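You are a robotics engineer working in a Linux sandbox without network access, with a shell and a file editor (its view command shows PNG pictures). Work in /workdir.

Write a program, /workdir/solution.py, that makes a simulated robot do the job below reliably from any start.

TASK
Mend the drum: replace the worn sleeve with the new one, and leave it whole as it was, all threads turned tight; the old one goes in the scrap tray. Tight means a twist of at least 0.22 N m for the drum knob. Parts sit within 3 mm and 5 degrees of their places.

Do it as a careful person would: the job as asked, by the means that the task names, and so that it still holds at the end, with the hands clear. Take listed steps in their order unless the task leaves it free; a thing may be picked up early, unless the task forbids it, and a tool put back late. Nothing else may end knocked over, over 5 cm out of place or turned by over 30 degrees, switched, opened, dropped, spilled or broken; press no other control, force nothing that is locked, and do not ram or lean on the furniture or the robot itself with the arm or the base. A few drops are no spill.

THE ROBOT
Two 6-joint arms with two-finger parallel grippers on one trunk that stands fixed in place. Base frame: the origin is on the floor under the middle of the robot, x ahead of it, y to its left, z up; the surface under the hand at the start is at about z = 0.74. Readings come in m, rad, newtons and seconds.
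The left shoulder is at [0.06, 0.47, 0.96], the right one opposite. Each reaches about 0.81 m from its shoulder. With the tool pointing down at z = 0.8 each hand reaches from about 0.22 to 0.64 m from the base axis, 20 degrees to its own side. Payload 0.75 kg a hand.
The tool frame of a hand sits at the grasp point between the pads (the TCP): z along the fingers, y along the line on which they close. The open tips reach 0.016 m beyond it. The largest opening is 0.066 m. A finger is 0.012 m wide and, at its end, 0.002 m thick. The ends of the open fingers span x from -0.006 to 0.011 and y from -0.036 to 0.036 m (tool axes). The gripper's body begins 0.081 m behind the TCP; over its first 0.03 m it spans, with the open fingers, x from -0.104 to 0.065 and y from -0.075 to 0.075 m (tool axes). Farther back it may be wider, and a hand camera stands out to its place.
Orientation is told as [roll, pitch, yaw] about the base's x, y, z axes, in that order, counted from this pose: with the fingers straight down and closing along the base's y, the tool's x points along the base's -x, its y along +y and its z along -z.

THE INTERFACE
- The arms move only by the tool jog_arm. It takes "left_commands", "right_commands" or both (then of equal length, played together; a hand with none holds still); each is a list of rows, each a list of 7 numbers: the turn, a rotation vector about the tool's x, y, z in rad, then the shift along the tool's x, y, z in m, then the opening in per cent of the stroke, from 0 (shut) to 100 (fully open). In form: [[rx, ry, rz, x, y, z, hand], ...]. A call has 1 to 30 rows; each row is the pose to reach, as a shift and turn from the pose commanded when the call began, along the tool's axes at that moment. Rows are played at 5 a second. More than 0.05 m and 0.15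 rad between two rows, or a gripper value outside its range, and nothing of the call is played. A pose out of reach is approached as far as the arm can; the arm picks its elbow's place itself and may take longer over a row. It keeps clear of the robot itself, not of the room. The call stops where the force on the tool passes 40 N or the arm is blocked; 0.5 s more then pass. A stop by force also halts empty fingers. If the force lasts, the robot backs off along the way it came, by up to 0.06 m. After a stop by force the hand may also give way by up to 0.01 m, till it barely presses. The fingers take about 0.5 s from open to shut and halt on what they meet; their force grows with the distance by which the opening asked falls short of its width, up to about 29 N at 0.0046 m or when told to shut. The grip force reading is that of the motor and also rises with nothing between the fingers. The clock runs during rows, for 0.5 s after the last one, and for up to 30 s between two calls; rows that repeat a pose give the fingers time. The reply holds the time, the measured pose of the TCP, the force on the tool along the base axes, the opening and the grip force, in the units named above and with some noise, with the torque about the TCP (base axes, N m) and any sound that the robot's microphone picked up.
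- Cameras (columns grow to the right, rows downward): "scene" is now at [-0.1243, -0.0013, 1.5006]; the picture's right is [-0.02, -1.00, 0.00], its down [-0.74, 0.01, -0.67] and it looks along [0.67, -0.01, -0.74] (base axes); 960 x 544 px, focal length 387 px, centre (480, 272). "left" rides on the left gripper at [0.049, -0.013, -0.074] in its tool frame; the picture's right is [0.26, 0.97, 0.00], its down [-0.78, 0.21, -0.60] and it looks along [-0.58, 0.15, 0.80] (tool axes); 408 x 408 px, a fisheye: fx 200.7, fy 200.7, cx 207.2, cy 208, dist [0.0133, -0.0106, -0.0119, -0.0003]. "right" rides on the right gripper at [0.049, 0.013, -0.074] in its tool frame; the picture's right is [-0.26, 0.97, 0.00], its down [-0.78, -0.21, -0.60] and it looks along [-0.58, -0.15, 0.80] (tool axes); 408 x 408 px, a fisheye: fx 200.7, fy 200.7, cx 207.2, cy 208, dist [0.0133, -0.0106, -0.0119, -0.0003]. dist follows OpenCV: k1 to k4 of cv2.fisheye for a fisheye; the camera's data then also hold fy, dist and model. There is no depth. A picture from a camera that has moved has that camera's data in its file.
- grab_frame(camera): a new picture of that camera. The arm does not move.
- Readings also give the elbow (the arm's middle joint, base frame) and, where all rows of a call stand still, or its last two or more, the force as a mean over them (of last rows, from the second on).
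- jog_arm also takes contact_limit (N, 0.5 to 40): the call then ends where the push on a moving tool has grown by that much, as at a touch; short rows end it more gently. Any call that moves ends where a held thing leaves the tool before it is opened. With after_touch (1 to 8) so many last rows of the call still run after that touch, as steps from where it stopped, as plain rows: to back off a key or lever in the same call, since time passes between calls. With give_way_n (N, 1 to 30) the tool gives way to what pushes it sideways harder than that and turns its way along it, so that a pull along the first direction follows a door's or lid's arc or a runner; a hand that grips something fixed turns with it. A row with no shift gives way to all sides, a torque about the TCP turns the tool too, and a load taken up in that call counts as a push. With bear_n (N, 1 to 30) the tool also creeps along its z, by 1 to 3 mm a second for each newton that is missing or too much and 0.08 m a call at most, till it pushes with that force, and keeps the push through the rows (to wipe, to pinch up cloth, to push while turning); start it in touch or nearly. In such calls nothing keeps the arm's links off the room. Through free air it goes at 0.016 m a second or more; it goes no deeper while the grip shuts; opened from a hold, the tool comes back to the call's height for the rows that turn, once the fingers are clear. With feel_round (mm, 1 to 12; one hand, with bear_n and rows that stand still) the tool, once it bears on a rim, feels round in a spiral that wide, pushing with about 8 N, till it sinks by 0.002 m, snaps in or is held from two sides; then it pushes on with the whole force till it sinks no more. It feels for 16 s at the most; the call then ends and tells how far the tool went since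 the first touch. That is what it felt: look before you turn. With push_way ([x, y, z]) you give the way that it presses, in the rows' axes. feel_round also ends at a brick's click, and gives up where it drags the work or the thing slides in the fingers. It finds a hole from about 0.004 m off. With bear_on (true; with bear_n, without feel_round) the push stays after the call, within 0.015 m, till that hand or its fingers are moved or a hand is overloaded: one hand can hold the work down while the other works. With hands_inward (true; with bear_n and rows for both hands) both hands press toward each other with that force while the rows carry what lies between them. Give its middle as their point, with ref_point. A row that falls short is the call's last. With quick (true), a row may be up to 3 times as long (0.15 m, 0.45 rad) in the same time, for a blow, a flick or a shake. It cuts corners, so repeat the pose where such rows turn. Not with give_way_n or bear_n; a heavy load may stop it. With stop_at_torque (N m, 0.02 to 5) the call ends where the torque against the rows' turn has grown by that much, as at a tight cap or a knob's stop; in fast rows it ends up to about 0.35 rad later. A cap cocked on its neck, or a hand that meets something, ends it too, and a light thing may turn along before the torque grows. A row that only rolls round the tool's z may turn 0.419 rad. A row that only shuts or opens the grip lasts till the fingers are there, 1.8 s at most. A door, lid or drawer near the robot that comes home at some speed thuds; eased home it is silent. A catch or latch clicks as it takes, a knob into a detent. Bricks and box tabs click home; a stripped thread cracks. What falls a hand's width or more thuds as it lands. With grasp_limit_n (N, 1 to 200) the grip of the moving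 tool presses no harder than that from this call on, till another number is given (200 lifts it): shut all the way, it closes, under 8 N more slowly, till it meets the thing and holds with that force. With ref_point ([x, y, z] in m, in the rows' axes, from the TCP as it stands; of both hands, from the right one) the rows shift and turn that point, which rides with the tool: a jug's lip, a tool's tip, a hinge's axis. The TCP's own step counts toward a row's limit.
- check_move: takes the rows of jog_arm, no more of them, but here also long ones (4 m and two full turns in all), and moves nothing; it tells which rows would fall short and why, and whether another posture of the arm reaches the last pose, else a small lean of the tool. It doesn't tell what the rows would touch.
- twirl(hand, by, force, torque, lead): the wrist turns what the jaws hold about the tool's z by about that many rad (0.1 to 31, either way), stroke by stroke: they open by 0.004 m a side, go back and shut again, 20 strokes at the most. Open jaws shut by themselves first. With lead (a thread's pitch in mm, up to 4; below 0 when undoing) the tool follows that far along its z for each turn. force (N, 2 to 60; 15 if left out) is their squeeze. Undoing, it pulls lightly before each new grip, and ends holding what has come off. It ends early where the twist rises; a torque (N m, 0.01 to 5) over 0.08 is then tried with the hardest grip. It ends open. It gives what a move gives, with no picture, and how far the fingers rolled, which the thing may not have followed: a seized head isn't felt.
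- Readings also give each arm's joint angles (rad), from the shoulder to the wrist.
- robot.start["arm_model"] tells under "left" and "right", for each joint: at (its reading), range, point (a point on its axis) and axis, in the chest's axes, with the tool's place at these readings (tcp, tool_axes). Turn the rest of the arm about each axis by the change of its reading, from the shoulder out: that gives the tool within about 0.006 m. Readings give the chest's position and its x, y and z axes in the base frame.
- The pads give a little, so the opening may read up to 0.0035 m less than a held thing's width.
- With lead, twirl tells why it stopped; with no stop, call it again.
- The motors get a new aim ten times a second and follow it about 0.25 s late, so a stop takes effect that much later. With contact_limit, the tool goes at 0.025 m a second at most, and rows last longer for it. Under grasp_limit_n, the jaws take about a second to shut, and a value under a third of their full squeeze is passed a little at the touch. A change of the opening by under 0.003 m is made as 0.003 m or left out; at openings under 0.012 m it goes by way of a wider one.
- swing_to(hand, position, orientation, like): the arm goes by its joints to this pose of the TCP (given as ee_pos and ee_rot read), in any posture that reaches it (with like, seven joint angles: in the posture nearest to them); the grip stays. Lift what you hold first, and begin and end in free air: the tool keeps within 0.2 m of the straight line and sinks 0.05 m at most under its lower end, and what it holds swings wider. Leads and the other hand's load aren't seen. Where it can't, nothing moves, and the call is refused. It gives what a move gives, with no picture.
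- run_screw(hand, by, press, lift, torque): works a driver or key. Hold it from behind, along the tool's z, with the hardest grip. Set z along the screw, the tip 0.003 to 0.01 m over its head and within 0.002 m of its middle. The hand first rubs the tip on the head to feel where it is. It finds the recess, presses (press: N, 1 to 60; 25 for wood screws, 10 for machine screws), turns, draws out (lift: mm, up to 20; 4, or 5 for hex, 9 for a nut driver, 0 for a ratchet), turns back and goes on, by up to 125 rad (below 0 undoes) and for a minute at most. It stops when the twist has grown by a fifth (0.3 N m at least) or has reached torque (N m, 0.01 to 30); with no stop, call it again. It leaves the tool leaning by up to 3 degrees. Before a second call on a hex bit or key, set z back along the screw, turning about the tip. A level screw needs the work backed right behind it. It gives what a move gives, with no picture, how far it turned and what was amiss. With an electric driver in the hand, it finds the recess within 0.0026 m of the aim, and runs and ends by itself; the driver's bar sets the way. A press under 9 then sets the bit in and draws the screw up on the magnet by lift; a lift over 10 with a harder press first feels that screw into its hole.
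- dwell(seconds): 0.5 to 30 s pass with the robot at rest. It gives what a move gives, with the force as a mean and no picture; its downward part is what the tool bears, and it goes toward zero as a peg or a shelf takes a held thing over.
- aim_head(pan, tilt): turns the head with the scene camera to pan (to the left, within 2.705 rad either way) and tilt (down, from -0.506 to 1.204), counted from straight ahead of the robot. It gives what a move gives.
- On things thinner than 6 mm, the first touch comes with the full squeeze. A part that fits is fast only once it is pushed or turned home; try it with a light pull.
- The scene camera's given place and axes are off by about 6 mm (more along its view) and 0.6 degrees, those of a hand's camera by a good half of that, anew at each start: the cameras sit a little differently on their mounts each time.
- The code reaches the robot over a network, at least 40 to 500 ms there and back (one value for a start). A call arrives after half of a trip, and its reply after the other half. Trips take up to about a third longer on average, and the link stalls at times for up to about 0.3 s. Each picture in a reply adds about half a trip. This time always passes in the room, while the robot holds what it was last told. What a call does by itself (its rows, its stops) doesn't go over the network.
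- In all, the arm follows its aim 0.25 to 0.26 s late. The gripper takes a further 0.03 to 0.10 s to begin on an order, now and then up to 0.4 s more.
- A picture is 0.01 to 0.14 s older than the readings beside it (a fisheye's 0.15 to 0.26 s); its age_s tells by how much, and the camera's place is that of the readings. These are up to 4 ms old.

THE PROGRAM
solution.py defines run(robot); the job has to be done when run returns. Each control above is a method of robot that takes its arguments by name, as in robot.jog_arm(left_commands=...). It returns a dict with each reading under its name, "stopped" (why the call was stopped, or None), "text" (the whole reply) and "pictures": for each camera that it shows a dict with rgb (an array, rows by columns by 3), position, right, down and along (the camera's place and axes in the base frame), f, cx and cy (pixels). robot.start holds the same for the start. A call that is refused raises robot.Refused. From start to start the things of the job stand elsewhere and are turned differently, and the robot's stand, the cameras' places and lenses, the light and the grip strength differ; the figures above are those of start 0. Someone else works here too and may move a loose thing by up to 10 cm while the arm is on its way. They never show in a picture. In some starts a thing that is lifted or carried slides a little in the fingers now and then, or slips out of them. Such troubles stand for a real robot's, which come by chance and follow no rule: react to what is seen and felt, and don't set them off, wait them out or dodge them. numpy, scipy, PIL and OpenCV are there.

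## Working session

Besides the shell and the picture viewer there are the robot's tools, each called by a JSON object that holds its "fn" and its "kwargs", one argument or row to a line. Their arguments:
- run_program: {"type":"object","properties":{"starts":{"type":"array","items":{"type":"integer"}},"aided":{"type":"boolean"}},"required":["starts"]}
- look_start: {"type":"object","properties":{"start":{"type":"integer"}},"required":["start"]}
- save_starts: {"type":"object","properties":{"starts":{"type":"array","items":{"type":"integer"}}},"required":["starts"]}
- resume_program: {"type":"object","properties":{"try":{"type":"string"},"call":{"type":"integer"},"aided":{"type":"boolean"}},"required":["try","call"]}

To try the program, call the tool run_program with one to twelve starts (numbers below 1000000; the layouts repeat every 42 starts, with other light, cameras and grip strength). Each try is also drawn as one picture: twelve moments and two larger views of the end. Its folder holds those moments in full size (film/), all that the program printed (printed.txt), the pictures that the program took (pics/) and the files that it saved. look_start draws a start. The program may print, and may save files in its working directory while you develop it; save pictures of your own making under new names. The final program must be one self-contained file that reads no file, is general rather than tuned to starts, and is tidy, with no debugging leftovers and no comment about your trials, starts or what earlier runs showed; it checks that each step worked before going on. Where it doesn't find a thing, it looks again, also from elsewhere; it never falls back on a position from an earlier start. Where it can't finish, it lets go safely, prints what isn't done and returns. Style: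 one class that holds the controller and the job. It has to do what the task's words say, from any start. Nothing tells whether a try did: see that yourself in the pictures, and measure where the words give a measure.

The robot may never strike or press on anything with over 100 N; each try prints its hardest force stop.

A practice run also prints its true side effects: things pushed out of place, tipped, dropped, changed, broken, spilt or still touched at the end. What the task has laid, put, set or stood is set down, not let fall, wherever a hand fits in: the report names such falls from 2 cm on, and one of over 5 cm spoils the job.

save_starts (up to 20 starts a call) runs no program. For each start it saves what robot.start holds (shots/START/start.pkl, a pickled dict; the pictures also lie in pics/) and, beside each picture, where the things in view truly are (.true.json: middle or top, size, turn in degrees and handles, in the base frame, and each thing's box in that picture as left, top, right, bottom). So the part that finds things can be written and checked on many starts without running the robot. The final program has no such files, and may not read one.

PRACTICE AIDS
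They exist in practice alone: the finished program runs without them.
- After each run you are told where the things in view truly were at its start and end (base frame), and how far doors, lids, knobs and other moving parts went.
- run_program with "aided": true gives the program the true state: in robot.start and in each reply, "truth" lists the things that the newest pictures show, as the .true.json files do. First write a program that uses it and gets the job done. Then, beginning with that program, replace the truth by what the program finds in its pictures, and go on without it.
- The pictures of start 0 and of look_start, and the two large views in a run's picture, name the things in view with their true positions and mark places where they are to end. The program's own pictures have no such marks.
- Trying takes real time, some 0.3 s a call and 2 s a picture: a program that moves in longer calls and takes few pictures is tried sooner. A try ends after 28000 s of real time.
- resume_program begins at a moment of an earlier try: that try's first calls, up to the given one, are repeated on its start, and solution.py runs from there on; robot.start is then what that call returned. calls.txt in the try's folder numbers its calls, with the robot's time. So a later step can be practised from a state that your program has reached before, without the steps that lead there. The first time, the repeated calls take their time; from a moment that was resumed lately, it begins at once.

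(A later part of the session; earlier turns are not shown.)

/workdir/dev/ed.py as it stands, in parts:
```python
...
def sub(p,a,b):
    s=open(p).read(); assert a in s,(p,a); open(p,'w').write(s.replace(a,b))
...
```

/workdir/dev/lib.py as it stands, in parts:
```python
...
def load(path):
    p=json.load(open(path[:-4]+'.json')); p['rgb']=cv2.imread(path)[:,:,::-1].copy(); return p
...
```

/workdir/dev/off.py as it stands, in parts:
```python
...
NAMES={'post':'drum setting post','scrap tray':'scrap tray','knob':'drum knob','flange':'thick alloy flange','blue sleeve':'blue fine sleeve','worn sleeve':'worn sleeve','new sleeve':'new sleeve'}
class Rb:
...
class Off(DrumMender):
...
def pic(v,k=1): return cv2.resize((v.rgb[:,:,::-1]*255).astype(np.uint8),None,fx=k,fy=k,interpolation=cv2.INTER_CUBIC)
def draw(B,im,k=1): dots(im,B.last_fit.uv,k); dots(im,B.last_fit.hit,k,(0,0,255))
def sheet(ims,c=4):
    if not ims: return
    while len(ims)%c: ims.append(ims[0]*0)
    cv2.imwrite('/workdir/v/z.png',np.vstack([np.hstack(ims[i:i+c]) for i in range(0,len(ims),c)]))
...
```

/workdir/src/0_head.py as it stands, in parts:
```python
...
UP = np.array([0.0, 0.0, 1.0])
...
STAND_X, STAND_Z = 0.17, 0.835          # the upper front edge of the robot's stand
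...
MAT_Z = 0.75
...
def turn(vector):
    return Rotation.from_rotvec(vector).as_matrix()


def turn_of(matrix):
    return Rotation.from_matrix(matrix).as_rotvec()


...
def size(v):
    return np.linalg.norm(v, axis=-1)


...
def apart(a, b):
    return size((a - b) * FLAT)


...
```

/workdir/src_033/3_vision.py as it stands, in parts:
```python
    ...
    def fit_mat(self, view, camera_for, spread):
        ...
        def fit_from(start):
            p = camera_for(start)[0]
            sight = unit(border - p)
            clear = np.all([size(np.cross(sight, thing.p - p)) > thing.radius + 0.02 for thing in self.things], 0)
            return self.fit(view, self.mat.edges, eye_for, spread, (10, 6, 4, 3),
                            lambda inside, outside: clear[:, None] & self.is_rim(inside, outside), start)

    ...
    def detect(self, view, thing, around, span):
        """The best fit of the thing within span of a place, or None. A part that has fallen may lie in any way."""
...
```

```bash
cd /workdir && cat src/5_job.py
```

```text
    # ------------------------------------------------------------------ taking and leaving parts

    def close_in(self, arm, thing, lean):
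        """Bring the open hand just over the thing, following it if it is moved; returns the tool's axes."""
        if arm.opening < 100:
            self.release(arm)
        height, tilt = 0.08, thing.tilt
        for _ in range(8):
            R = self.approach(arm, thing, thing.p, lean, True)
            if R is None or thing.tilt != tilt:
                raise LookupError(f"the {thing.name} has to be taken another way")
            p, before = self.grasp_point(thing, thing.p, R), (thing.p, thing.R)
            if apart(thing.p, self.post.p) < 0.03:
                p[2] = max(p[2], SPINDLE_Z + 0.005)
            self.travel(arm, p + UP * height, R)
            self.locate(self.look(arm), thing)
            shift, spin = size(thing.p - before[0]), abs(wrap(turn_of(thing.R @ before[1].T)[2], np.pi / 3))
            if shift < 0.004 and spin < 0.1 and height < 0.05 and thing.tilt == tilt:
                return R
            height = 0.036 if shift < 0.03 else 0.08
        raise LookupError(f"the {thing.name} does not keep still")

    def hold(self, arm, thing):
        """Check that the shut fingers have the thing, and note which way in it is to point up when it is put down."""
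        if thing.tilt and arm.width > 0.018:
            thing.width = arm.width
        if abs(arm.width - thing.width) > 0.004:
            raise LookupError(f"the fingers missed the {thing.name}")
        p, R = self.pose(arm)
        thing.held = R.T @ (thing.p - p) * [1, 0, 1], R.T @ thing.R
        thing.top = thing.R.T @ turn(-np.sign(lean_of(R[2])) * thing.righting * R[:, 1]) @ UP if thing.tilt else UP
        arm.load, thing.place = thing, "hand"

    def pick(self, arm, thing, lean):
        R = self.close_in(arm, thing, lean)
        p = self.grasp_point(thing, thing.p, R)
        self.move(arm, p * FLAT + UP * min(self.pose(arm)[0][2], SPINDLE_Z + 0.025), R)
        self.move(arm, p + UP * 0.006, R)
        if not thing.tilt:
            self.locate(self.look(arm), thing)
            if size(self.grasp_point(thing, thing.p, R) - p) > 0.008 or thing.tilt:
                raise LookupError(f"the {thing.name} has been moved")
        self.settle(arm, self.grasp_point(thing, thing.p, R), R, 0.0015)
        self.grip(arm, 0, grasp_limit_n=thing.squeeze)
        self.say(arm, "gripped " + thing.name)  #DEV
        self.hold(arm, thing)
        self.lift(arm)

    def lift(self, arm):
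        thing, (p, R) = arm.load, self.pose(arm)
        rise = CLEAR_Z + thing.half - self.load_place(arm)[2] if apart(p, self.post.p) < 0.04 else 0.02
        if not self.move(arm, p + UP * max(rise, 0.005), R, step=0.007, free=False):
            raise LookupError(f"the {thing.name} does not come up")
        self.gauge(arm, self.look(arm))

    @staticmethod
    def carrying_lean(arm):
        return lean_of(arm.load.held[1] @ arm.load.top)

    @staticmethod
    def carrying_pose(arm, p, R):
        """The tool's pose near R with the held part at p, the right way up."""
        offset, axes = arm.load.held
        R = turn(np.cross(R @ axes @ arm.load.top, UP)) @ R
        return p - R @ offset, R

    def hover(self, arm, p, height):
        """Carry the held part to a height over where it is to go; returns the tool's axes and a picture from there."""
        R = self.approach(arm, arm.load, p, self.carrying_lean(arm))
        if R is None:
            raise LookupError(f"the place for the {arm.load.name} is out of reach")
        self.travel(arm, *self.carrying_pose(arm, p + UP * height, R))
        view = self.look(arm)
        self.gauge(arm, view)
        return R, view

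    def set_down(self, arm, spot):
        """Stand the held part at a spot on the mat, or without one in the tray."""
        thing, in_tray = arm.load, spot is None
        for _ in range(4):
            p = self.target(thing, "tray") if in_tray else spot
            R, view = self.hover(arm, p, 0.09 if in_tray else 0.02)
            if not in_tray:
                break
            self.locate(view, self.tray)
            if size(self.target(thing, "tray") - p) < 0.008:
                p = self.target(thing, "tray")
                self.move(arm, *self.carrying_pose(arm, p + UP * 0.035, R))
                break
        else:
            raise LookupError("the tray does not keep still")
        self.move(arm, *self.carrying_pose(arm, p - UP * 0.003, R), step=0.006, free=False)
        self.say(arm, "down")  #DEV
        if self.load_place(arm)[2] > p[2] + 0.007:
            raise LookupError(f"something is in the way of the {thing.name}")
        self.relax(arm)
        self.release(arm, STROKE if thing.tilt else thing.width + 0.012)
        thing.p, thing.place = p, "astray" if thing.tilt else "tray" if in_tray else "mat"
        vars(thing).update(thing.lies[0], R=np.eye(3))
        tcp, R = self.pose(arm)
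        self.move(arm, tcp + UP * 0.045, R)
        self.locate(self.look(arm), thing)

    def put_aside(self, arm, near):
        """Stand the held part on the nearest free spot that the arm reaches with its present hold."""
        spot = self.free_spot(arm.load, near, [(arm, self.carrying_lean(arm))])
        if spot is None:
            raise RuntimeError(f"there is no room for the {arm.load.name}")
        self.set_down(arm, spot)

    def put_on(self, arm):
        """Slip the held part over the core or the spindle, and down till it rests. The knob is kept in the hand."""
        thing = arm.load
        for _ in range(4):
            p = self.on_post(thing.seat)
            R, view = self.hover(arm, p, CLEAR_Z + thing.half - p[2])
            self.locate(view, self.post)
            if apart(self.post.p, p) < 0.004:
                break
        height = thing.entry
        for _ in range(4):
            self.move(arm, *self.carrying_pose(arm, self.on_post(height + 0.004), R))
            view = self.look(arm)
            self.gauge(arm, view)
            self.locate(view, self.post)
            self.settle(arm, *self.carrying_pose(arm, self.on_post(height + 0.003), R), 0.0008)
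            self.say(arm, "over")  #DEV
            height = self.work_down(arm, R)
            if height < thing.rest + 0.002:
                break
        else:
            raise LookupError(f"the {thing.name} does not go on")
        thing.p, thing.place = self.on_post(thing.rest), "post"
        if thing is not self.knob:
            self.release(arm)
            self.move(arm, self.pose(arm)[0] * FLAT + UP * (SPINDLE_Z + 0.025), R)
            thing.place = "lost"
            self.find(thing)

    def work_down(self, arm, R):
        """Lower the held part; where it catches, slide it to and fro across the post's axis. Returns its height."""
        thing, p, sweep = arm.load, self.load_place(arm), 0.0
        for _ in range(14):
            height = self.height(p)
            drop = 0.003 if sweep else 0.08 if thing.rest + 0.02 < height < thing.entry - 0.004 else 0.01
            goal = self.on_post(max(height - drop, thing.rest - 0.004))
            across = turn(UP * 0.3) @ unit((goal - p) * FLAT)
            pose = self.carrying_pose(arm, goal + sweep * across, R)
            self.move(arm, *pose, step=0.002 if sweep else 0.005, free=False)
            self.say(arm, f"work {sweep:.4f}")  #DEV
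            last, p = p, self.load_place(arm)
            if self.height(p) < thing.rest + 0.002:
                break
            if p[2] < (last[2] - 0.0015 if sweep else goal[2] + 0.0025):
                sweep = 0.0
            elif not sweep or apart(p, last) < 0.0007:
                sweep = np.clip(sweep + 0.0006, 0.002, 0.0045)
        return self.height(p)

    def load_place(self, arm):
        p, R = self.pose(arm)
        return p + R @ arm.load.held[0]

    def bring(self, thing, goal):
        """Take a part to the "post", the "mat" or the "tray", by way of the mat if one trip won't do."""
        for _ in range(7):
            if thing.place == goal and (goal != "post" or self.height(thing.p) < thing.rest + 0.002):
                return
            self.glance()
            arm, lean, spot = self.plan(thing, goal)
            self.note("PLAN", thing.name, goal, arm.name, lean, spot)  #DEV
            self.pick(arm, thing, lean)
            if spot is None and goal == "post":
                self.put_on(arm)
            else:
                self.set_down(arm, spot)
        raise RuntimeError(f"the {thing.name} does not get to its place")

    # ------------------------------------------------------------------ the knob

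    def knob_range(self, arm):
        """The least lean with which the arm can turn the knob, and how far it then rolls to either side.

        A lean blurs the reading of the twist, so near the seat it is kept small at the cost of short strokes.
        """
        p = self.on_post(self.knob.rest)
        for lean in np.arange(0, LEANS[-1], 0.05):
            limit = 2.6 if not lean else 0.6 if self.knob_gap() < 0.002 else 1.1
            R = self.attitude(arm, p, limit, lean)
            if self.overreach(arm, self.grasp_point(self.knob, p, R), R) < (0.0 if lean else 0.008):
                return lean, limit
        raise RuntimeError("the knob is out of reach")

    def knob_lean(self):
        return max(self.knob_range(self.fitter)[0], self.plan(self.knob, "mat")[1])

    def knob_gap(self):
        return self.height(self.knob.p) - self.knob.seat

    def swing(self, arm, angle, lean, step=0.4, press=0.0, **options):
        """Turn the hand about the knob's axis, anticlockwise from above; False if it was stopped."""
        count = int(abs(angle) / (min(step, 0.1) if lean else step)) + 1
        angles = np.arange(1, count + 1) * angle / count
        if not lean:
            aims = arm.aim - np.outer(angles, np.eye(6)[5]) * np.sign(arm.axes[5] @ arm.tool[:, 2])
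            return self.play(arm, [[0, 0, -a, 0, 0, 0] for a in angles], aims, **options)
        p = self.knob.p
        attitudes = [self.attitude(arm, p, roll, lean) for roll in self.roll_of(arm, p, self.pose(arm)[1]) + angles]
        poses = [(self.grasp_point(self.knob, p - UP * press, R), R) for R in attitudes]
        return self.follow(arm, poses, free=arm.opening > 0, **options)

    def seize_knob(self, arm, way):
        """Take the knob by its flats at the start of a stroke; returns the lean and the stroke's angle."""
        knob = self.knob
        lean, limit = self.knob_range(arm)
        self.release(arm, 0.06)
        p0, R0 = self.pose(arm)
        roll = self.roll_of(arm, knob.p, R0)
        R = self.attitude(arm, knob.p, roll, lean)
        if size(p0 - self.grasp_point(knob, knob.p, R)) > 0.01 or size(turn_of(R0.T @ R)) > 0.1:
            self.move(arm, self.grasp_point(knob, knob.p, R), R)
        self.swing(arm, -way * ((limit + way * roll) // knob.period) * knob.period, lean)
        before = knob.p
        self.locate(self.look(arm), knob)
        if apart(knob.p, before) > 0.008:
            raise LookupError("the post has been moved")
        roll = self.roll_of(arm, knob.p, self.pose(arm)[1])
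        roll += wrap(self.roll_of(arm, knob.p, knob.R) - roll, knob.period)
        R = self.attitude(arm, knob.p, roll, lean)
        self.settle(arm, self.grasp_point(knob, knob.p, R), R, 0.0013)
        self.grip(arm, 0, grasp_limit_n=200)
        if abs(arm.width - knob.width) > 0.004:
            raise LookupError("the fingers missed the knob")
        return lean, way * limit - roll

    def crack(self, arm):
        """Break the knob loose, bearing down so that the post isn't turned along; returns the angle turned."""
        for press in (0.009, 0.015, 0.021):
            self.nudge(arm, -press)
            self.swing(arm, 0.15, 0.0, 0.05)
            self.say(arm, "crack")  #DEV
            if arm.twist > -TIGHT:
                return 0.15
            self.swing(arm, -0.15, 0.0, 0.05)
        raise LookupError("the knob does not come loose")

    def pull_knob(self, arm):
        """Pull lightly, and look whether the knob comes up without the post. If not, the pull is taken back."""
        rise = self.nudge(arm, 0.005)
        self.say(arm, f"pull {self.knob_gap() * 1e3:.2f} {rise * 1e3:.1f}")  #DEV
        if rise > 0.0025:
            self.knob.p = self.knob.p + UP * rise
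            self.locate(self.look(arm), self.knob)
            if self.height(self.knob.p) > self.knob.rest + 0.0022:
                return True
        self.nudge(arm, -0.001 - rise)
        return False

    def unscrew(self):
        """Turn the knob till a light pull lifts it off, and stand it on the mat."""
        arm, knob = self.fitter, self.knob
        if knob.place != "post":
            return
        self.close_in(arm, knob, self.knob_lean())
        for _ in range(40):
            lean, angle = self.seize_knob(arm, 1)
            if self.knob_gap() < 0.0015:
                angle -= self.crack(arm)
            else:
                self.nudge(arm, -0.002)
            self.swing(arm, angle, lean, press=0.003)
            if self.height(knob.p) + PITCH * angle / (2 * np.pi) > knob.rest and self.pull_knob(arm):
                spot = self.plan(knob, "mat")[2]
                self.hold(arm, knob)
                self.lift(arm)
                self.put_aside(arm, spot)
                return
        raise RuntimeError("the knob does not come off")

    def run_down(self, arm, angle, lean):
        """One clockwise stroke, in short pieces near the seat lest the post be turned along. False if it binds."""
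        late = self.knob_gap() + PITCH * angle / (2 * np.pi) < 0.0015
        press, pieces = (0.009, int(-angle / 0.25) + 1) if late else (0.004, 1)
        self.nudge(arm, -press)
        return all(self.swing(arm, angle / pieces, lean, 0.13 if late else 0.4, press, stop_at_torque=0.25)
                   and arm.twist < 0.35 for _ in range(pieces))

    def wind_up(self, arm):
        """Bear down and roll the wrist on in small steps; True if the knob holds against the twist."""
        self.nudge(arm, -0.01)
        twists = [0.0]
        while len(twists) < 10 and min(twists[-2:]) < TIGHT:
            self.swing(arm, -0.015, 0.0)
            twists.append(arm.twist)
        self.say(arm, f"wind {np.round(twists, 2)}")  #DEV
        return min(twists[-2:]) >= TIGHT

    def screw(self):
        """Put the knob on and turn it tight. If it doesn't follow the thread, it is taken off again."""
        arm, knob = self.fitter, self.knob
        self.bring(knob, "post")
        if not arm.load:
            self.close_in(arm, knob, self.knob_lean())
        due = self.knob_gap()
        while self.knob_gap() < due + 2.5 * PITCH:
            lean, angle = self.seize_knob(arm, -1)
            if self.height(knob.p) > knob.rest + 0.0022:
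                self.hold(arm, knob)
                raise LookupError("the knob sits askew on the spindle")
            due += PITCH * angle / (2 * np.pi)
            free = self.run_down(arm, angle, lean)
            self.say(arm, f"screw {self.knob_gap() * 1e3:.1f} due {due * 1e3:.1f}")  #DEV
            if not free and self.knob_gap() < 0.0035 and self.wind_up(arm):
                self.release(arm)
                self.nudge(arm, 0.03)
                self.locate(self.look(arm), knob)
                self.note("FINAL", self.knob_gap())  #DEV
                if self.knob_gap() < 0.0025:
                    return
        self.release(arm)
        self.unscrew()
        raise LookupError("the knob does not run down its thread")

    # ------------------------------------------------------------------ the job

    def get_ready(self):
        """Find the mat and what stands on it, and let each arm learn its errors from a view of the whole mat."""
        known = [self.calibrate_mount(arm) for arm in self.arms]
        self.make_way()
        if not all(mount or self.calibrate_mount(arm) for arm, mount in zip(self.arms, known)):
            raise LookupError("a hand's camera does not see its fingers")
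        if not any(self.find_mat(pan, tilt) for pan, tilt in ((0.15, 0.9), (-0.15, 0.8), (0.45, 0.8))):
            raise LookupError("the mat is nowhere to be seen")
        view = self.survey()
        for thing in (self.post, self.tray, self.new):
            fit = self.detect(view, thing, self.mat.p, 0.4)
            if fit:
                self.record(thing, fit)
                self.seen(view, thing, fit)  #DEV
            else:
                thing.place = "lost"
        self.fitter = min(self.arms, key=lambda arm: size(arm.points[1] - self.post.p))
        for arm in sorted(self.arms, key=lambda arm: arm is self.fitter):
            way = (self.mat.p - arm.points[1]) * FLAT
            p = arm.points[1] + unit(way) * min(size(way), 0.5) + UP * 0.07
            self.travel(arm, p, self.attitude(arm, p))
            self.look(arm)

    def check_tray(self):
        """Look whether the worn sleeve is still in the tray, and put it back if it isn't."""
        view = self.look_at(self.tray.p)
        self.locate(view, self.tray)
        self.locate(view, self.worn)
        self.bring(self.worn, "tray")

    def free_hands(self):
        for arm in self.arms:
            if arm.load:
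                self.lift(arm)
                self.put_aside(arm, arm.load.p)
            elif arm.opening < 100:
                self.release(arm)

    def attempt(self, name, step, *args):
        """Do a step, beginning with free hands and every thing's place known; after a mishap, begin it again."""
        for _ in range(10):
            try:
                self.free_hands()
                for thing in self.things:
                    if thing.place == "lost":
                        self.find(thing)
                self.fitter = self.nearer_arm(self.post.p)
                return step(*args)
            except LookupError as error:
                mishap = error
                print(f"An attempt to {name} failed, as {error}.")
                self.trouble()  #DEV
        raise RuntimeError(mishap)

    def mend(self):
        steps = [("find the things", self.get_ready),
                 ("undo the knob", self.unscrew),
                 ("put the knob aside", self.bring, self.knob, "mat"),
                 ("take the flange off", self.bring, self.flange, "mat"),
                 ("take the blue sleeve off", self.bring, self.blue, "mat"),
                 ("put the worn sleeve in the tray", self.bring, self.worn, "tray"),
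                 ("fit the new sleeve", self.bring, self.new, "post"),
                 ("put the blue sleeve back", self.bring, self.blue, "post"),
                 ("put the flange back", self.bring, self.flange, "post"),
                 ("screw the knob tight", self.screw),
                 ("check the tray", self.check_tray)]
        failures = (LookupError, RuntimeError, ValueError, self.robot.Refused)
        try:
            while steps:
                self.attempt(*steps[0])
                steps.pop(0)
            print("The drum is mended, and the worn sleeve is in the scrap tray.")
        except failures as error:
            print(f"Stopped, as {error}. Not done: {'; '.join(step[0] for step in steps)}.")
            self.trouble()  #DEV
        for withdraw in (self.free_hands, self.make_way):
            try:
                withdraw()
            except failures as error:
                print(f"The hands may not be free and clear, as {error}.")
```

```bash
cd /workdir && awk 'length>120 && !/#DEV/ {print FILENAME": "FNR}' src/[0-8]*.py; cat /tmp/t5.py; cat dev/exp_cal.py; ls runs | tail -20
```

```text
exec(open('/workdir/dev/off.py').read())
import sys
N=int(sys.argv[1]); rng=np.random.default_rng(int(sys.argv[2])); bad=0; tot=0
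for s in range(40):
  d=start(s);T=truth(s)
  if 'sanding drum parts board' not in T: continue
  for rep in range(N or 1):
    B=Off(Rb(d)); t0=time.time(); setmat(B,T)
    for th in B.things:
        th.p=np.array(T[NAMES[th.name]]['centre']); th.R=turn(UP*np.radians(T[NAMES[th.name]]['yaw'] or 0))
    B.post.p[2]=.76
    B.fitter = B.nearer_arm(B.post.p); o=[s,B.fitter.name[0],np.round(B.knob_range(B.fitter),2)]
    try:
      for th,g in ((B.knob,'mat'),(B.flange, "mat"), (B.blue, "mat"), (B.worn, "tray"), (B.new, "post"),(B.blue, "post"), (B.flange, "post"), (B.knob, "post")):
        if N and th.place=='mat':
            for _ in range(50):
                p=th.p+turn(UP*rng.uniform(0,7))[0]*rng.uniform(.05,.1)
                if B.room_for(p[None],th)[0]>th.radius+0.005 and margin(B.mat,MAT_HALF,p)>0.02: th.p=p; break
            th.R=turn(UP*rng.uniform(0,7)); tot+=1
        while th.place!=g and len(o)<20:
            a,l,sp=B.plan(th,g); o+=[th.name[0].upper()+a.name[0]+(str(l)[1:] if l else '')]
            th.p,th.place=(B.target(th,g),g) if sp is None else (sp,'mat')
    except RuntimeError as e: bad+=1; print(*o,e,th.p*100,'room %.3f post %.3f'%(B.room_for(th.p[None],th)[0],apart(th.p,B.post.p)))
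    if not N or len(o)>=20: print(*o,'%.1f'%(time.time()-t0))
print(bad,tot)

def run(robot):
    s=Dev(robot); rec=[]
    for arm in s.arms: s.calibrate_mount(arm)
    s.make_way(); s.find_mat(0.15,0.9); view=s.survey()
    for th in (s.post,s.tray,s.new): s.record(th,s.detect(view,th,s.mat.p,0.4))
    state=dict(start={k:v for k,v in robot.start.items() if k!='pictures'},mat=(s.mat.p,s.mat.R),things=[(t.p,t.R) for t in s.things],mounts=[a.mount for a in s.arms],T=dict(s.robot.T))
    def look(arm,tag):
        s.look(arm); rec.append((arm.name,tag,arm.read,arm.q,s.robot.last['pictures'][arm.name]))
    for arm in s.arms:
        side=np.sign(arm.points[1][1]); way=(s.mat.p-arm.points[1])*FLAT
        p=arm.points[1]+unit(way)*min(size(way),0.5)+UP*0.07
        for roll in (0,-0.6,0.9,1.8):
            s.travel(arm,p,s.attitude(arm,p,side*roll)); look(arm,roll)
        far=(s.mat.p-side*0.2*s.mat.R[:,1]-arm.points[1])*FLAT; p=arm.points[1]+unit(far)*0.5+UP*0.07
        for roll in (0,1.0):
            s.travel(arm,p,s.attitude(arm,p,side*roll)); look(arm,'f%.0f'%roll)
        for th in (s.post,s.tray,s.new):
            p=th.p*FLAT+UP*(0.93 if th is s.post else 0.84)
            if s.overreach(arm,p,s.attitude(arm,p))<0 and (th is s.post or apart(p,s.post.p)>0.17):
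                s.travel(arm,p,s.attitude(arm,p)); look(arm,th.name)
    s.make_way(); pickle.dump((state,rec),open('cal.pkl','wb'))
034_start3056
034_start3057
034_start3058
034_start3061
034_start3062
034_start40
034_start41
035_start3062
035_start40
036_start40
037_start1027
037_start2023
037_start3050
037_start3058
037_start3062
037_start40
037_start421
037_start445
037_start449
037_start455
```

```bash
cd /workdir && time python /tmp/t5.py 0 0 && time python /tmp/t5.py 3 0
```

```text
0 l [0.  2.6] Kl Fl Bl Wl Wr Nl Bl Fl Kl 1.7
1 l [0.  2.6] Kl Fl Bl Wl.3 Nl Bl Fl Kl 1.2
2 l [0.  2.6] Kl Fl Bl Wl Wr Nl Bl Fl Kl 1.6
3 r [0.  2.6] Kr Fr Br Wr Nl Nr Br Fr Kr 1.4
4 l [0.  2.6] Kl Fl Bl Wl.45 Nl Bl Fl Kl 1.2
5 l [0.  2.6] Kl Fl Bl Wl.3 Nl Bl Fl Kl 1.2
6 l [0.  2.6] Kl Fl Bl Wl Wr Nl Bl Fl Kl 1.5
8 l [0.  2.6] Kl Fl Bl Wl.3 Nl Bl Fl Kl 1.2
9 l [0.  2.6] Kl Fl Bl Wl Wr Nl Bl Fl Kl 1.6
10 l [0.2 0.6] Kl.3 Fl.3 Bl.3 Wl.3 Wr Nl.3 Bl.3 Fl.3 Kl.3 1.8
11 l [0.  2.6] Kl Fl Bl Wl Wr Nl Bl Fl Kl 1.4
12 l [0.  2.6] Kl Fl Bl Wl Wr.15 Nl Bl Fl Kl 1.5
14 l [0.  2.6] Kl Fl Bl Wl.3 Nl Bl Fl Kl 1.2
15 l [0.  2.6] Kl Fl Bl Wl.3 Wr Nl.45 Nl Bl Fl Kl 2.1
16 l [0.  2.6] Kl Fl Bl Wl Wr Nl.45 Nl Bl Fl Kl 1.9
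17 l [0.  2.6] Kl Fl Bl Wl Wr.3 Nl Bl Fl Kl 1.6
18 l [0.  2.6] Kl Fl Bl Wl Wr Nl Bl Fl Kl 1.6
19 l [0.  2.6] Kl Fl Bl Wl.45 Nl Bl Fl Kl 1.2
20 l [0.25 0.6 ] Kl.3 Fl.3 Bl.3 Wl.3 Wr Nl.3 Bl.3 Fl.3 Kl.3 1.7
21 l [0.  2.6] Kl Fl Bl Wl Wr.15 Nl Bl Fl Kl 1.6
22 l [0.  2.6] Kl Fl Bl Wl Wr Nl Bl Fl Kl 1.6
23 l [0.  2.6] Kl.15 Fl Bl.15 Wl.3 Wr Nl.15 Bl.15 Fl Kl.15 1.8
24 l [0.1 0.6] Kl.15 Fl.15 Bl.15 Wl.15 Wr.15 Nl.15 Bl.15 Fl.15 Kl.15 1.7
25 l [0.  2.6] Kl Fl Bl Wl Wr Nl Bl Fl Kl 1.6
26 l [0.  2.6] Kl Fl Bl Wl Wr Nl Bl Fl Kl 1.5
27 l [0.  2.6] Kl Fl Bl Wl Wr.15 Nl Bl Fl Kl 1.7
28 l [0.25 0.6 ] Kl.3 Fl.3 Bl.3 Wl.3 Wr Nl.3 Bl.3 Fl.3 Kl.3 1.8
29 l [0.15 0.6 ] Kl.15 Fl.15 Bl.3 Wl.3 Wr Nl.3 Bl.3 Fl.15 Kl.15 1.9
30 l [0.  2.6] Kl Fl Bl Wl Wr.3 Nl.3 Bl Fl Kl 1.7
31 l [0.15 0.6 ] Kl.15 Fl.15 Bl.3 Wl.3 Wr.15 Nl.3 Bl.3 Fl.15 Kl.15 1.8
32 l [0.  2.6] Kl Fl Bl Wl.3 Nl Bl Fl Kl 1.3
33 l [0.  2.6] Kl.15 Fl.15 Bl.15 Wl.15 Wr.15 Nl.15 Bl.15 Fl.15 Kl.15 1.7
34 l [0.  2.6] Kl Fl Bl Wl.3 Wr Nl Bl Fl Kl 1.7
35 l [0.  2.6] Kl Fl Bl Wl.15 Nl Bl Fl Kl 1.2
36 l [0.  2.6] Kl Fl Bl Wl.15 Nl Bl Fl Kl 1.4
37 l [0.  2.6] Kl Fl Bl Wl Wr Nl Bl Fl Kl 1.5
38 l [0.  2.6] Kl Fl Bl Wl Wr Nl Bl Fl Kl 1.6
39 r [0.1 0.6] Kr.15 Fr.15 Br.15 Wr.15 Nl Nr.15 Br.15 Fr.15 Kr.15 1.5
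0 0
30 l [0.  2.6] Kl Fl Bl Wl Wr.3 there is no way within reach for the new sleeve [55.06 11.7  76.9 ] room 0.031 post 0.093
1 453
real	0m59.741s
user	0m59.786s
sys	0m0.096s

real	3m2.655s
user	3m2.754s
sys	0m0.052s
```

```bash
cd /workdir && cat > /tmp/c1.py <<'EOF'
exec(open('/workdir/dev/off.py').read())
import copy,itertools
sets=[(0,),(0,0.9),(0,1.8),(0,-0.6),(0,'f0'),(0,'f1'),(0,0.9,'f0'),(0,1.8,'f0'),(0,-0.6,1.8),(0,0.9,'f1'),(0,-0.6,0.9,1.8,'f0','f1')]
res={k:[] for k in sets}
for f in sorted(glob.glob('/workdir/runs/037_*/cal.pkl')):
    state,rec=pickle.load(open(f,'rb')); T=state['T']; M=T['sanding drum parts board']
    for name in ('left','right'):
        row=[]
        for use in sets:
            r=Rb(state['start']); B=Off(r); B.mat.p,B.mat.R=state['mat']
            for t,(p,R) in zip(B.things,state['things']): t.p,t.R=p,R
            for a,m in zip(B.arms,state['mounts']): a.mount=m
            arm=[a for a in B.arms if a.name==name][0]
            Q=B.mat.R@turn(-UP*np.radians(M['yaw']+90))
            def look(e):
                arm.read,arm.q=e[2],e[3]; r.cur={'pictures':{name:e[4]}}; return B.look(arm)
            for tag in use:
                for e in rec:
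                    if e[0]==name and e[1]==tag: look(e)
            b,d=arm.bias.copy(),arm.doubt.copy(); worst=0
            for e in rec:
                if e[0]==name and e[1] in NAMES:
                    arm.bias,arm.doubt=b.copy(),d.copy(); v=look(e)
                    th=[t for t in B.things if t.name==e[1]][0]
                    tp=B.mat.p+Q@(np.array(T[NAMES[th.name]]['centre'])-np.r_[M['centre'][:2],MAT_Z])
                    fit=B.detect(v,th,th.p,0.05)
                    res[use].append((f[-18:-8],name,e[1],v.p.copy(),apart(fit.p,tp) if fit else np.nan,fit.quality if fit else 0))
ref=res[sets[-1]]
for use in sets:
    a=res[use]; dz=np.array([x[3][2]-y[3][2] for x,y in zip(a,ref)])*1e3
    q=np.array([x[5] for x in a]); e=np.array([x[4] for x in a])*1e3
    print(use,len(a),'dz rms %.1f max %.1f'%(np.sqrt((dz**2).mean()),np.abs(dz).max()),'xy mean %.1f max %.1f'%(np.nanmean(e),np.nanmax(e)),'q mean %.2f min %.2f'%(q.mean(),q.min()))
for x,y in zip(res[sets[0]],ref): print(*x[:3],'dz %.1f'%((x[3][2]-y[3][2])*1e3),'xy %.1f %.1f'%(x[4]*1e3,y[4]*1e3),'q %.2f %.2f'%(x[5],y[5]))
EOF
time python /tmp/c1.py
```

```text
Traceback (most recent call last):
  File "/tmp/c1.py", line 25, in <module>
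    tp=B.mat.p+Q@(np.array(T[NAMES[th.name]]['centre'])-np.r_[M['centre'][:2],MAT_Z])
                           ~^^^^^^^^^^^^^^^^
KeyError: 'scrap tray'

real	1m36.013s
user	1m35.954s
sys	0m0.192s
```

```bash
cd /workdir && sed -i "s/if e\[0\]==name and e\[1\] in NAMES:/if e[0]==name and e[1] in NAMES and NAMES[e[1]] in T:/" /tmp/c1.py && time python /tmp/c1.py
```

```text
(0,) 24 dz rms 2.3 max 6.8 xy mean 4.8 max 22.1 q mean 0.83 min 0.57
(0, 0.9) 24 dz rms 2.2 max 9.5 xy mean 5.0 max 30.6 q mean 0.84 min 0.67
(0, 1.8) 24 dz rms 4.7 max 21.3 xy mean 5.5 max 27.6 q mean 0.83 min 0.65
(0, -0.6) 24 dz rms 2.5 max 9.6 xy mean 4.6 max 23.9 q mean 0.85 min 0.72
(0, 'f0') 24 dz rms 1.4 max 5.1 xy mean 5.2 max 34.1 q mean 0.82 min 0.62
(0, 'f1') 24 dz rms 3.7 max 15.1 xy mean 5.6 max 37.8 q mean 0.83 min 0.58
(0, 0.9, 'f0') 24 dz rms 2.7 max 12.5 xy mean 5.4 max 35.6 q mean 0.83 min 0.71
(0, 1.8, 'f0') 24 dz rms 4.2 max 19.0 xy mean 5.4 max 32.7 q mean 0.82 min 0.61
(0, -0.6, 1.8) 24 dz rms 2.0 max 8.0 xy mean 4.2 max 22.4 q mean 0.84 min 0.69
(0, 0.9, 'f1') 24 dz rms 3.4 max 16.0 xy mean 4.9 max 35.2 q mean 0.84 min 0.72
(0, -0.6, 0.9, 1.8, 'f0', 'f1') 24 dz rms 0.0 max 0.0 xy mean 4.1 max 26.9 q mean 0.84 min 0.67
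_start1027 left post dz -0.9 xy 5.9 0.8 q 0.76 0.76
_start1027 left new sleeve dz -0.7 xy 1.8 0.7 q 0.95 0.95
_start1027 right scrap tray dz -0.4 xy 1.1 1.2 q 0.92 0.92
_start2023 left post dz -0.3 xy 2.5 1.6 q 0.75 0.74
_start2023 left new sleeve dz 1.6 xy 1.6 1.9 q 0.95 0.95
_start2023 right scrap tray dz 1.1 xy 22.1 21.1 q 0.81 0.75
_start3050 left post dz 0.5 xy 7.7 1.1 q 0.76 0.76
_start3050 right scrap tray dz 1.1 xy 0.2 0.8 q 0.94 0.94
_start3058 left post dz 0.6 xy 0.7 0.8 q 0.72 0.69
_start3058 right scrap tray dz 0.5 xy 1.0 0.8 q 0.93 0.92
_start3062 left post dz -0.3 xy 5.1 2.3 q 0.74 0.74
_start3062 left new sleeve dz -1.6 xy 4.1 1.8 q 0.93 0.95
_start3062 right scrap tray dz -5.0 xy 20.0 8.9 q 0.57 0.86
37_start40 left new sleeve dz 2.1 xy 2.7 3.9 q 0.88 0.88
37_start40 right post dz -6.4 xy 7.3 10.7 q 0.75 0.75
7_start421 left post dz -0.5 xy 1.4 1.5 q 0.72 0.74
7_start445 left post dz -0.1 xy 2.6 1.1 q 0.74 0.75
7_start445 left new sleeve dz 0.2 xy 3.9 1.1 q 0.92 0.93
7_start445 right scrap tray dz -0.4 xy 1.5 0.9 q 0.93 0.93
7_start449 right scrap tray dz -0.2 xy 0.8 0.9 q 0.89 0.89
7_start455 left post dz 1.4 xy 3.3 1.9 q 0.72 0.76
7_start455 left scrap tray dz 1.0 xy 0.7 1.9 q 0.93 0.92
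7_start455 left new sleeve dz -1.2 xy 1.7 2.9 q 0.96 0.96
7_start455 right scrap tray dz -6.8 xy 16.4 26.9 q 0.85 0.67
real	2m26.250s
user	2m26.177s
sys	0m0.224s
```

```bash
cd /workdir && cat > /tmp/c2.py <<'EOF'
exec(open('/workdir/dev/off.py').read())
ims=[]
for n in sys.argv[2:]:
    name=sys.argv[1]
    state,rec=pickle.load(open(f'/workdir/runs/037_start{n}/cal.pkl','rb')); T=state['T']; M=T['sanding drum parts board']
    r=Rb(state['start']); B=Off(r); B.mat.p,B.mat.R=state['mat']
    print(n,'mat',B.mat.p*1e3,np.degrees(turn_of(B.mat.R)[2]),M['centre'],M['yaw']+90,M.get('size'))
    for t,(p,R) in zip(B.things,state['things']): t.p,t.R=p,R
    for a,m in zip(B.arms,state['mounts']): a.mount=m
    arm=[a for a in B.arms if a.name==name][0]; k=0
    for e in rec:
        if e[0]==name:
            arm.read,arm.q=e[2],e[3]; r.cur={'pictures':{name:e[4]}}; v=B.look(arm)
            print(e[1],'x',v.fit.x*1e3,'n',v.fit.count,'q %.2f'%v.fit.quality,'sd',np.sqrt(np.diag(v.fit.doubt))*1e3,'play',arm.play*1e3)
            im=pic(v); draw(B,im); ims.append(im); k+=1
    print(arm.bias*1e3)
    ims+=[im*0]*(8-k)
sheet(ims)
EOF
python /tmp/c2.py right 455 40
```

```text
455 mat [331.58 257.45 750.  ] -1.883615173890011 [0.319, 0.248, 0.745] -1.0 [0.68, 0.33, 0.01]
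0 x [ -0.14  13.15  12.   -56.75 -10.73  16.74] n 67 q 0.37 sd [3.32 2.18 2.87 5.2  6.07 3.94] play [ 0.01  0.07  0.04 -0.43 -0.03  0.06]
-0.6 x [ 2.38 -3.04 -2.39  4.28  0.12  4.87] n 52 q 0.29 sd [2.55 1.55 2.47 4.3  4.66 3.49] play [ 0.02 -0.3   0.09 -0.23 -0.08  0.75]
0.9 x [-11.8    6.07  10.36  -6.59  -3.6   -3.95] n 38 q 0.23 sd [1.65 1.35 1.71 3.7  5.29 2.56] play [-0.84 -0.23  0.81  2.43  1.01  2.63]
1.8 x [ 0.43 -0.03  0.65 -1.28 -4.08  1.39] n 18 q 0.20 sd [1.79 1.41 1.73 3.82 5.29 3.68] play [ 0.18 -0.11  0.18 -0.24 -1.29  0.69]
f0 x [-3.5   1.48  1.17 -4.14 -1.32 -5.78] n 83 q 0.46 sd [1.14 1.11 1.59 2.88 3.78 2.05] play [-0.66  0.13 -0.03 -0.92  1.71 -2.49]
f1 x [-0.29 -0.57 -0.05  3.36 -0.49  0.9 ] n 30 q 0.18 sd [1.35 1.13 1.58 2.86 4.24 2.67] play [-0.13 -0.17  0.2   1.68 -0.04  0.58]
scrap tray x [-0.12 -1.29 -0.19 -0.16 -0.17 -0.04] n 1 q 0.01 sd [1.92 1.17 2.6  4.4  5.2  4.1 ] play [-0.   -0.03  0.01 -0.07  0.02  0.05]
[ -9.38  18.96  28.37  -4.28   0.8  -15.59  17.19   6.13   0.75 -48.51  29.36 -15.01  22.71  -1.54  -6.5    6.26]
40 mat [326.57  42.68 750.  ] 1.375835608439799 [0.325, 0.029, 0.745] 1.0 [0.68, 0.33, 0.01]
0 x [ 13.87   7.   -10.21 -28.65   4.3   26.71] n 60 q 0.38 sd [ 4.66  4.58  1.24  5.77 13.66  3.57] play [ 0.03  0.03 -0.   -0.15  0.09  0.09]
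-0.6 x [ 3.4  -0.01  0.46 -2.3  13.35 -0.33] n 64 q 0.46 sd [2.41 4.59 1.21 6.05 6.08 3.87] play [-0.06 -0.04 -0.09 -0.79  1.   -0.18]
0.9 x [ -2.91 -13.77   7.13   3.73  18.8    7.99] n 61 q 0.37 sd [1.76 2.8  0.81 4.81 5.38 2.27] play [-1.22 -0.53  2.04 -1.52  4.72  1.49]
1.8 x [  1.77  -2.24   0.57  -5.32 -13.05  -2.7 ] n 38 q 0.32 sd [1.79 2.59 0.74 5.01 5.14 3.34] play [ 0.78 -0.35  0.28 -2.13 -4.23 -2.29]
f0 x [ 2.08  3.62  1.34 -2.12 -6.41 -1.09] n 54 q 0.36 sd [1.91 2.6  0.93 3.67 4.15 2.97] play [ 0.52  0.08  0.5   0.41 -4.   -0.08]
f1 x [-0.3  -1.44  3.11 -0.74 -2.25 -0.11] n 41 q 0.23 sd [1.84 2.44 0.68 4.02 3.92 3.47] play [ 0.11 -0.29  1.71 -0.66 -1.89  0.12]
post x [-0.48  1.46  0.13  0.99  1.38  2.54] n 39 q 0.29 sd [1.27 2.92 0.93 3.55 4.71 2.58] play [-0.22  0.12  0.1   1.23  1.08  1.59]
[ 10.31   1.59   4.1    5.64   8.83   5.51  -9.32   0.04   5.13  -0.91  16.41 -36.32  23.27   1.31   2.04  -0.83]
```

View /workdir/v/z.png

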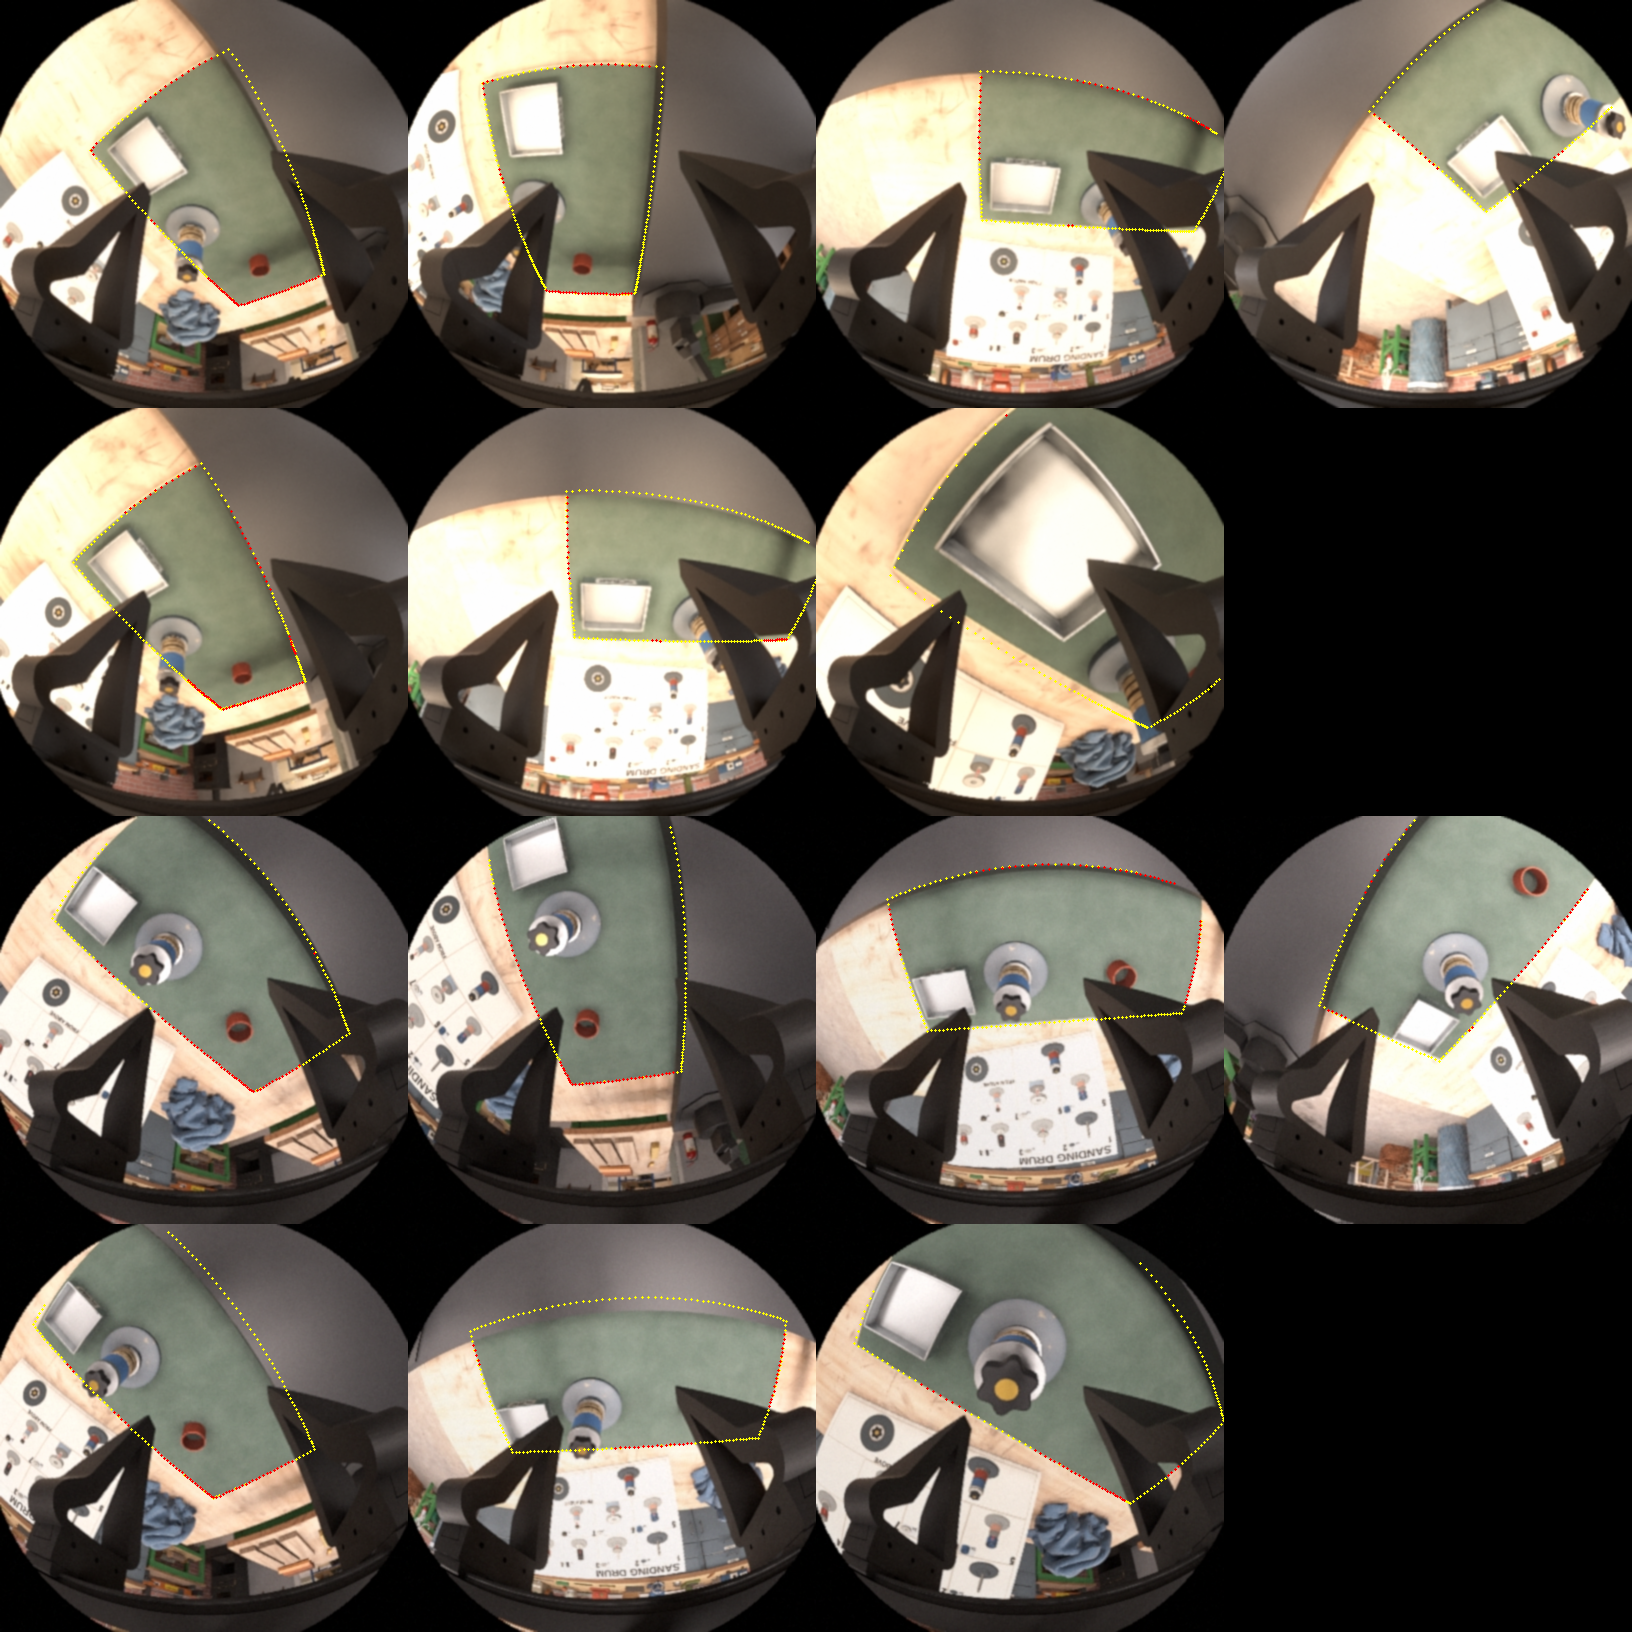

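```bash
cd /workdir && cat dev/ed.py && python - <<'EOF'
exec(open('dev/ed.py').read())
sub(V,"""            clear = np.all([size(np.cross(sight, thing.p - p)) > thing.radius + 0.02 for thing in self.things], 0)
""","""            clear = np.all([size(np.cross(sight, thing.p - p)) > thing.radius + 0.02 for thing in self.things], 0)
            clear &= border[:, 0] + np.minimum(sight[:, 0] / sight[:, 2], 0) * (STAND_Z - MAT_Z) > STAND_X + 0.02
""")
EOF
time python /tmp/c1.py
```

```text
H,K,M,V,P,J,D=['/workdir/src/'+n+'.py' for n in '0_head 1_kin 2_motion 3_vision 4_plan 5_job 9_dev'.split()]
def sub(p,a,b):
    s=open(p).read(); assert a in s,(p,a); open(p,'w').write(s.replace(a,b))
def between(p,a,b,new):
    s=open(p).read(); i=s.index(a); j=s.index(b,i) if b else len(s); open(p,'w').write(s[:i]+new+s[j:])
(0,) 24 dz rms 1.6 max 4.2 xy mean 2.7 max 8.1 q mean 0.86 min 0.72
(0, 0.9) 24 dz rms 1.0 max 3.9 xy mean 2.2 max 7.0 q mean 0.86 min 0.72
(0, 1.8) 24 dz rms 1.7 max 4.2 xy mean 2.4 max 7.5 q mean 0.85 min 0.69
(0, -0.6) 24 dz rms 0.7 max 2.5 xy mean 2.5 max 8.5 q mean 0.86 min 0.72
(0, 'f0') 24 dz rms 1.0 max 3.9 xy mean 2.2 max 6.6 q mean 0.86 min 0.72
(0, 'f1') 24 dz rms 0.6 max 1.4 xy mean 1.8 max 5.6 q mean 0.86 min 0.72
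(0, 0.9, 'f0') 24 dz rms 0.3 max 1.2 xy mean 1.9 max 4.3 q mean 0.86 min 0.72
(0, 1.8, 'f0') 24 dz rms 0.9 max 3.9 xy mean 2.1 max 5.1 q mean 0.86 min 0.72
(0, -0.6, 1.8) 24 dz rms 0.8 max 2.7 xy mean 2.2 max 7.7 q mean 0.85 min 0.69
(0, 0.9, 'f1') 24 dz rms 0.5 max 1.7 xy mean 1.6 max 4.0 q mean 0.86 min 0.72
(0, -0.6, 0.9, 1.8, 'f0', 'f1') 24 dz rms 0.0 max 0.0 xy mean 1.6 max 5.1 q mean 0.86 min 0.69
_start1027 left post dz 0.0 xy 4.2 1.6 q 0.78 0.79
_start1027 left new sleeve dz -0.3 xy 0.6 0.8 q 0.96 0.95
_start1027 right scrap tray dz 1.1 xy 1.5 1.3 q 0.92 0.92
_start2023 left post dz -4.2 xy 5.1 1.7 q 0.74 0.75
_start2023 left new sleeve dz 0.9 xy 1.6 1.6 q 0.95 0.95
_start2023 right scrap tray dz -1.1 xy 1.6 1.9 q 0.90 0.90
_start3050 left post dz -0.1 xy 8.1 1.0 q 0.76 0.76
_start3050 right scrap tray dz 1.6 xy 0.6 2.0 q 0.94 0.93
_start3058 left post dz 0.6 xy 0.7 0.8 q 0.72 0.69
_start3058 right scrap tray dz 0.5 xy 1.0 0.8 q 0.93 0.92
_start3062 left post dz -0.3 xy 5.1 2.3 q 0.74 0.74
_start3062 left new sleeve dz -1.6 xy 4.1 1.8 q 0.93 0.95
_start3062 right scrap tray dz 1.9 xy 1.6 1.0 q 0.97 0.97
37_start40 left new sleeve dz 4.2 xy 2.7 2.6 q 0.88 0.86
37_start40 right post dz -2.5 xy 8.1 3.2 q 0.75 0.75
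7_start421 left post dz -0.1 xy 2.0 1.0 q 0.74 0.74
7_start445 left post dz -0.3 xy 1.4 0.7 q 0.75 0.74
7_start445 left new sleeve dz -0.4 xy 2.1 1.5 q 0.90 0.89
7_start445 right scrap tray dz -1.9 xy 3.8 0.9 q 0.93 0.93
7_start449 right scrap tray dz -0.2 xy 0.8 0.9 q 0.89 0.89
7_start455 left post dz -0.1 xy 3.1 0.8 q 0.74 0.74
7_start455 left scrap tray dz -0.8 xy 0.7 1.1 q 0.93 0.93
7_start455 left new sleeve dz -0.3 xy 1.7 1.2 q 0.96 0.96
7_start455 right scrap tray dz -1.1 xy 3.2 5.1 q 0.89 0.89
real	2m43.269s
user	2m43.255s
sys	0m0.176s
```

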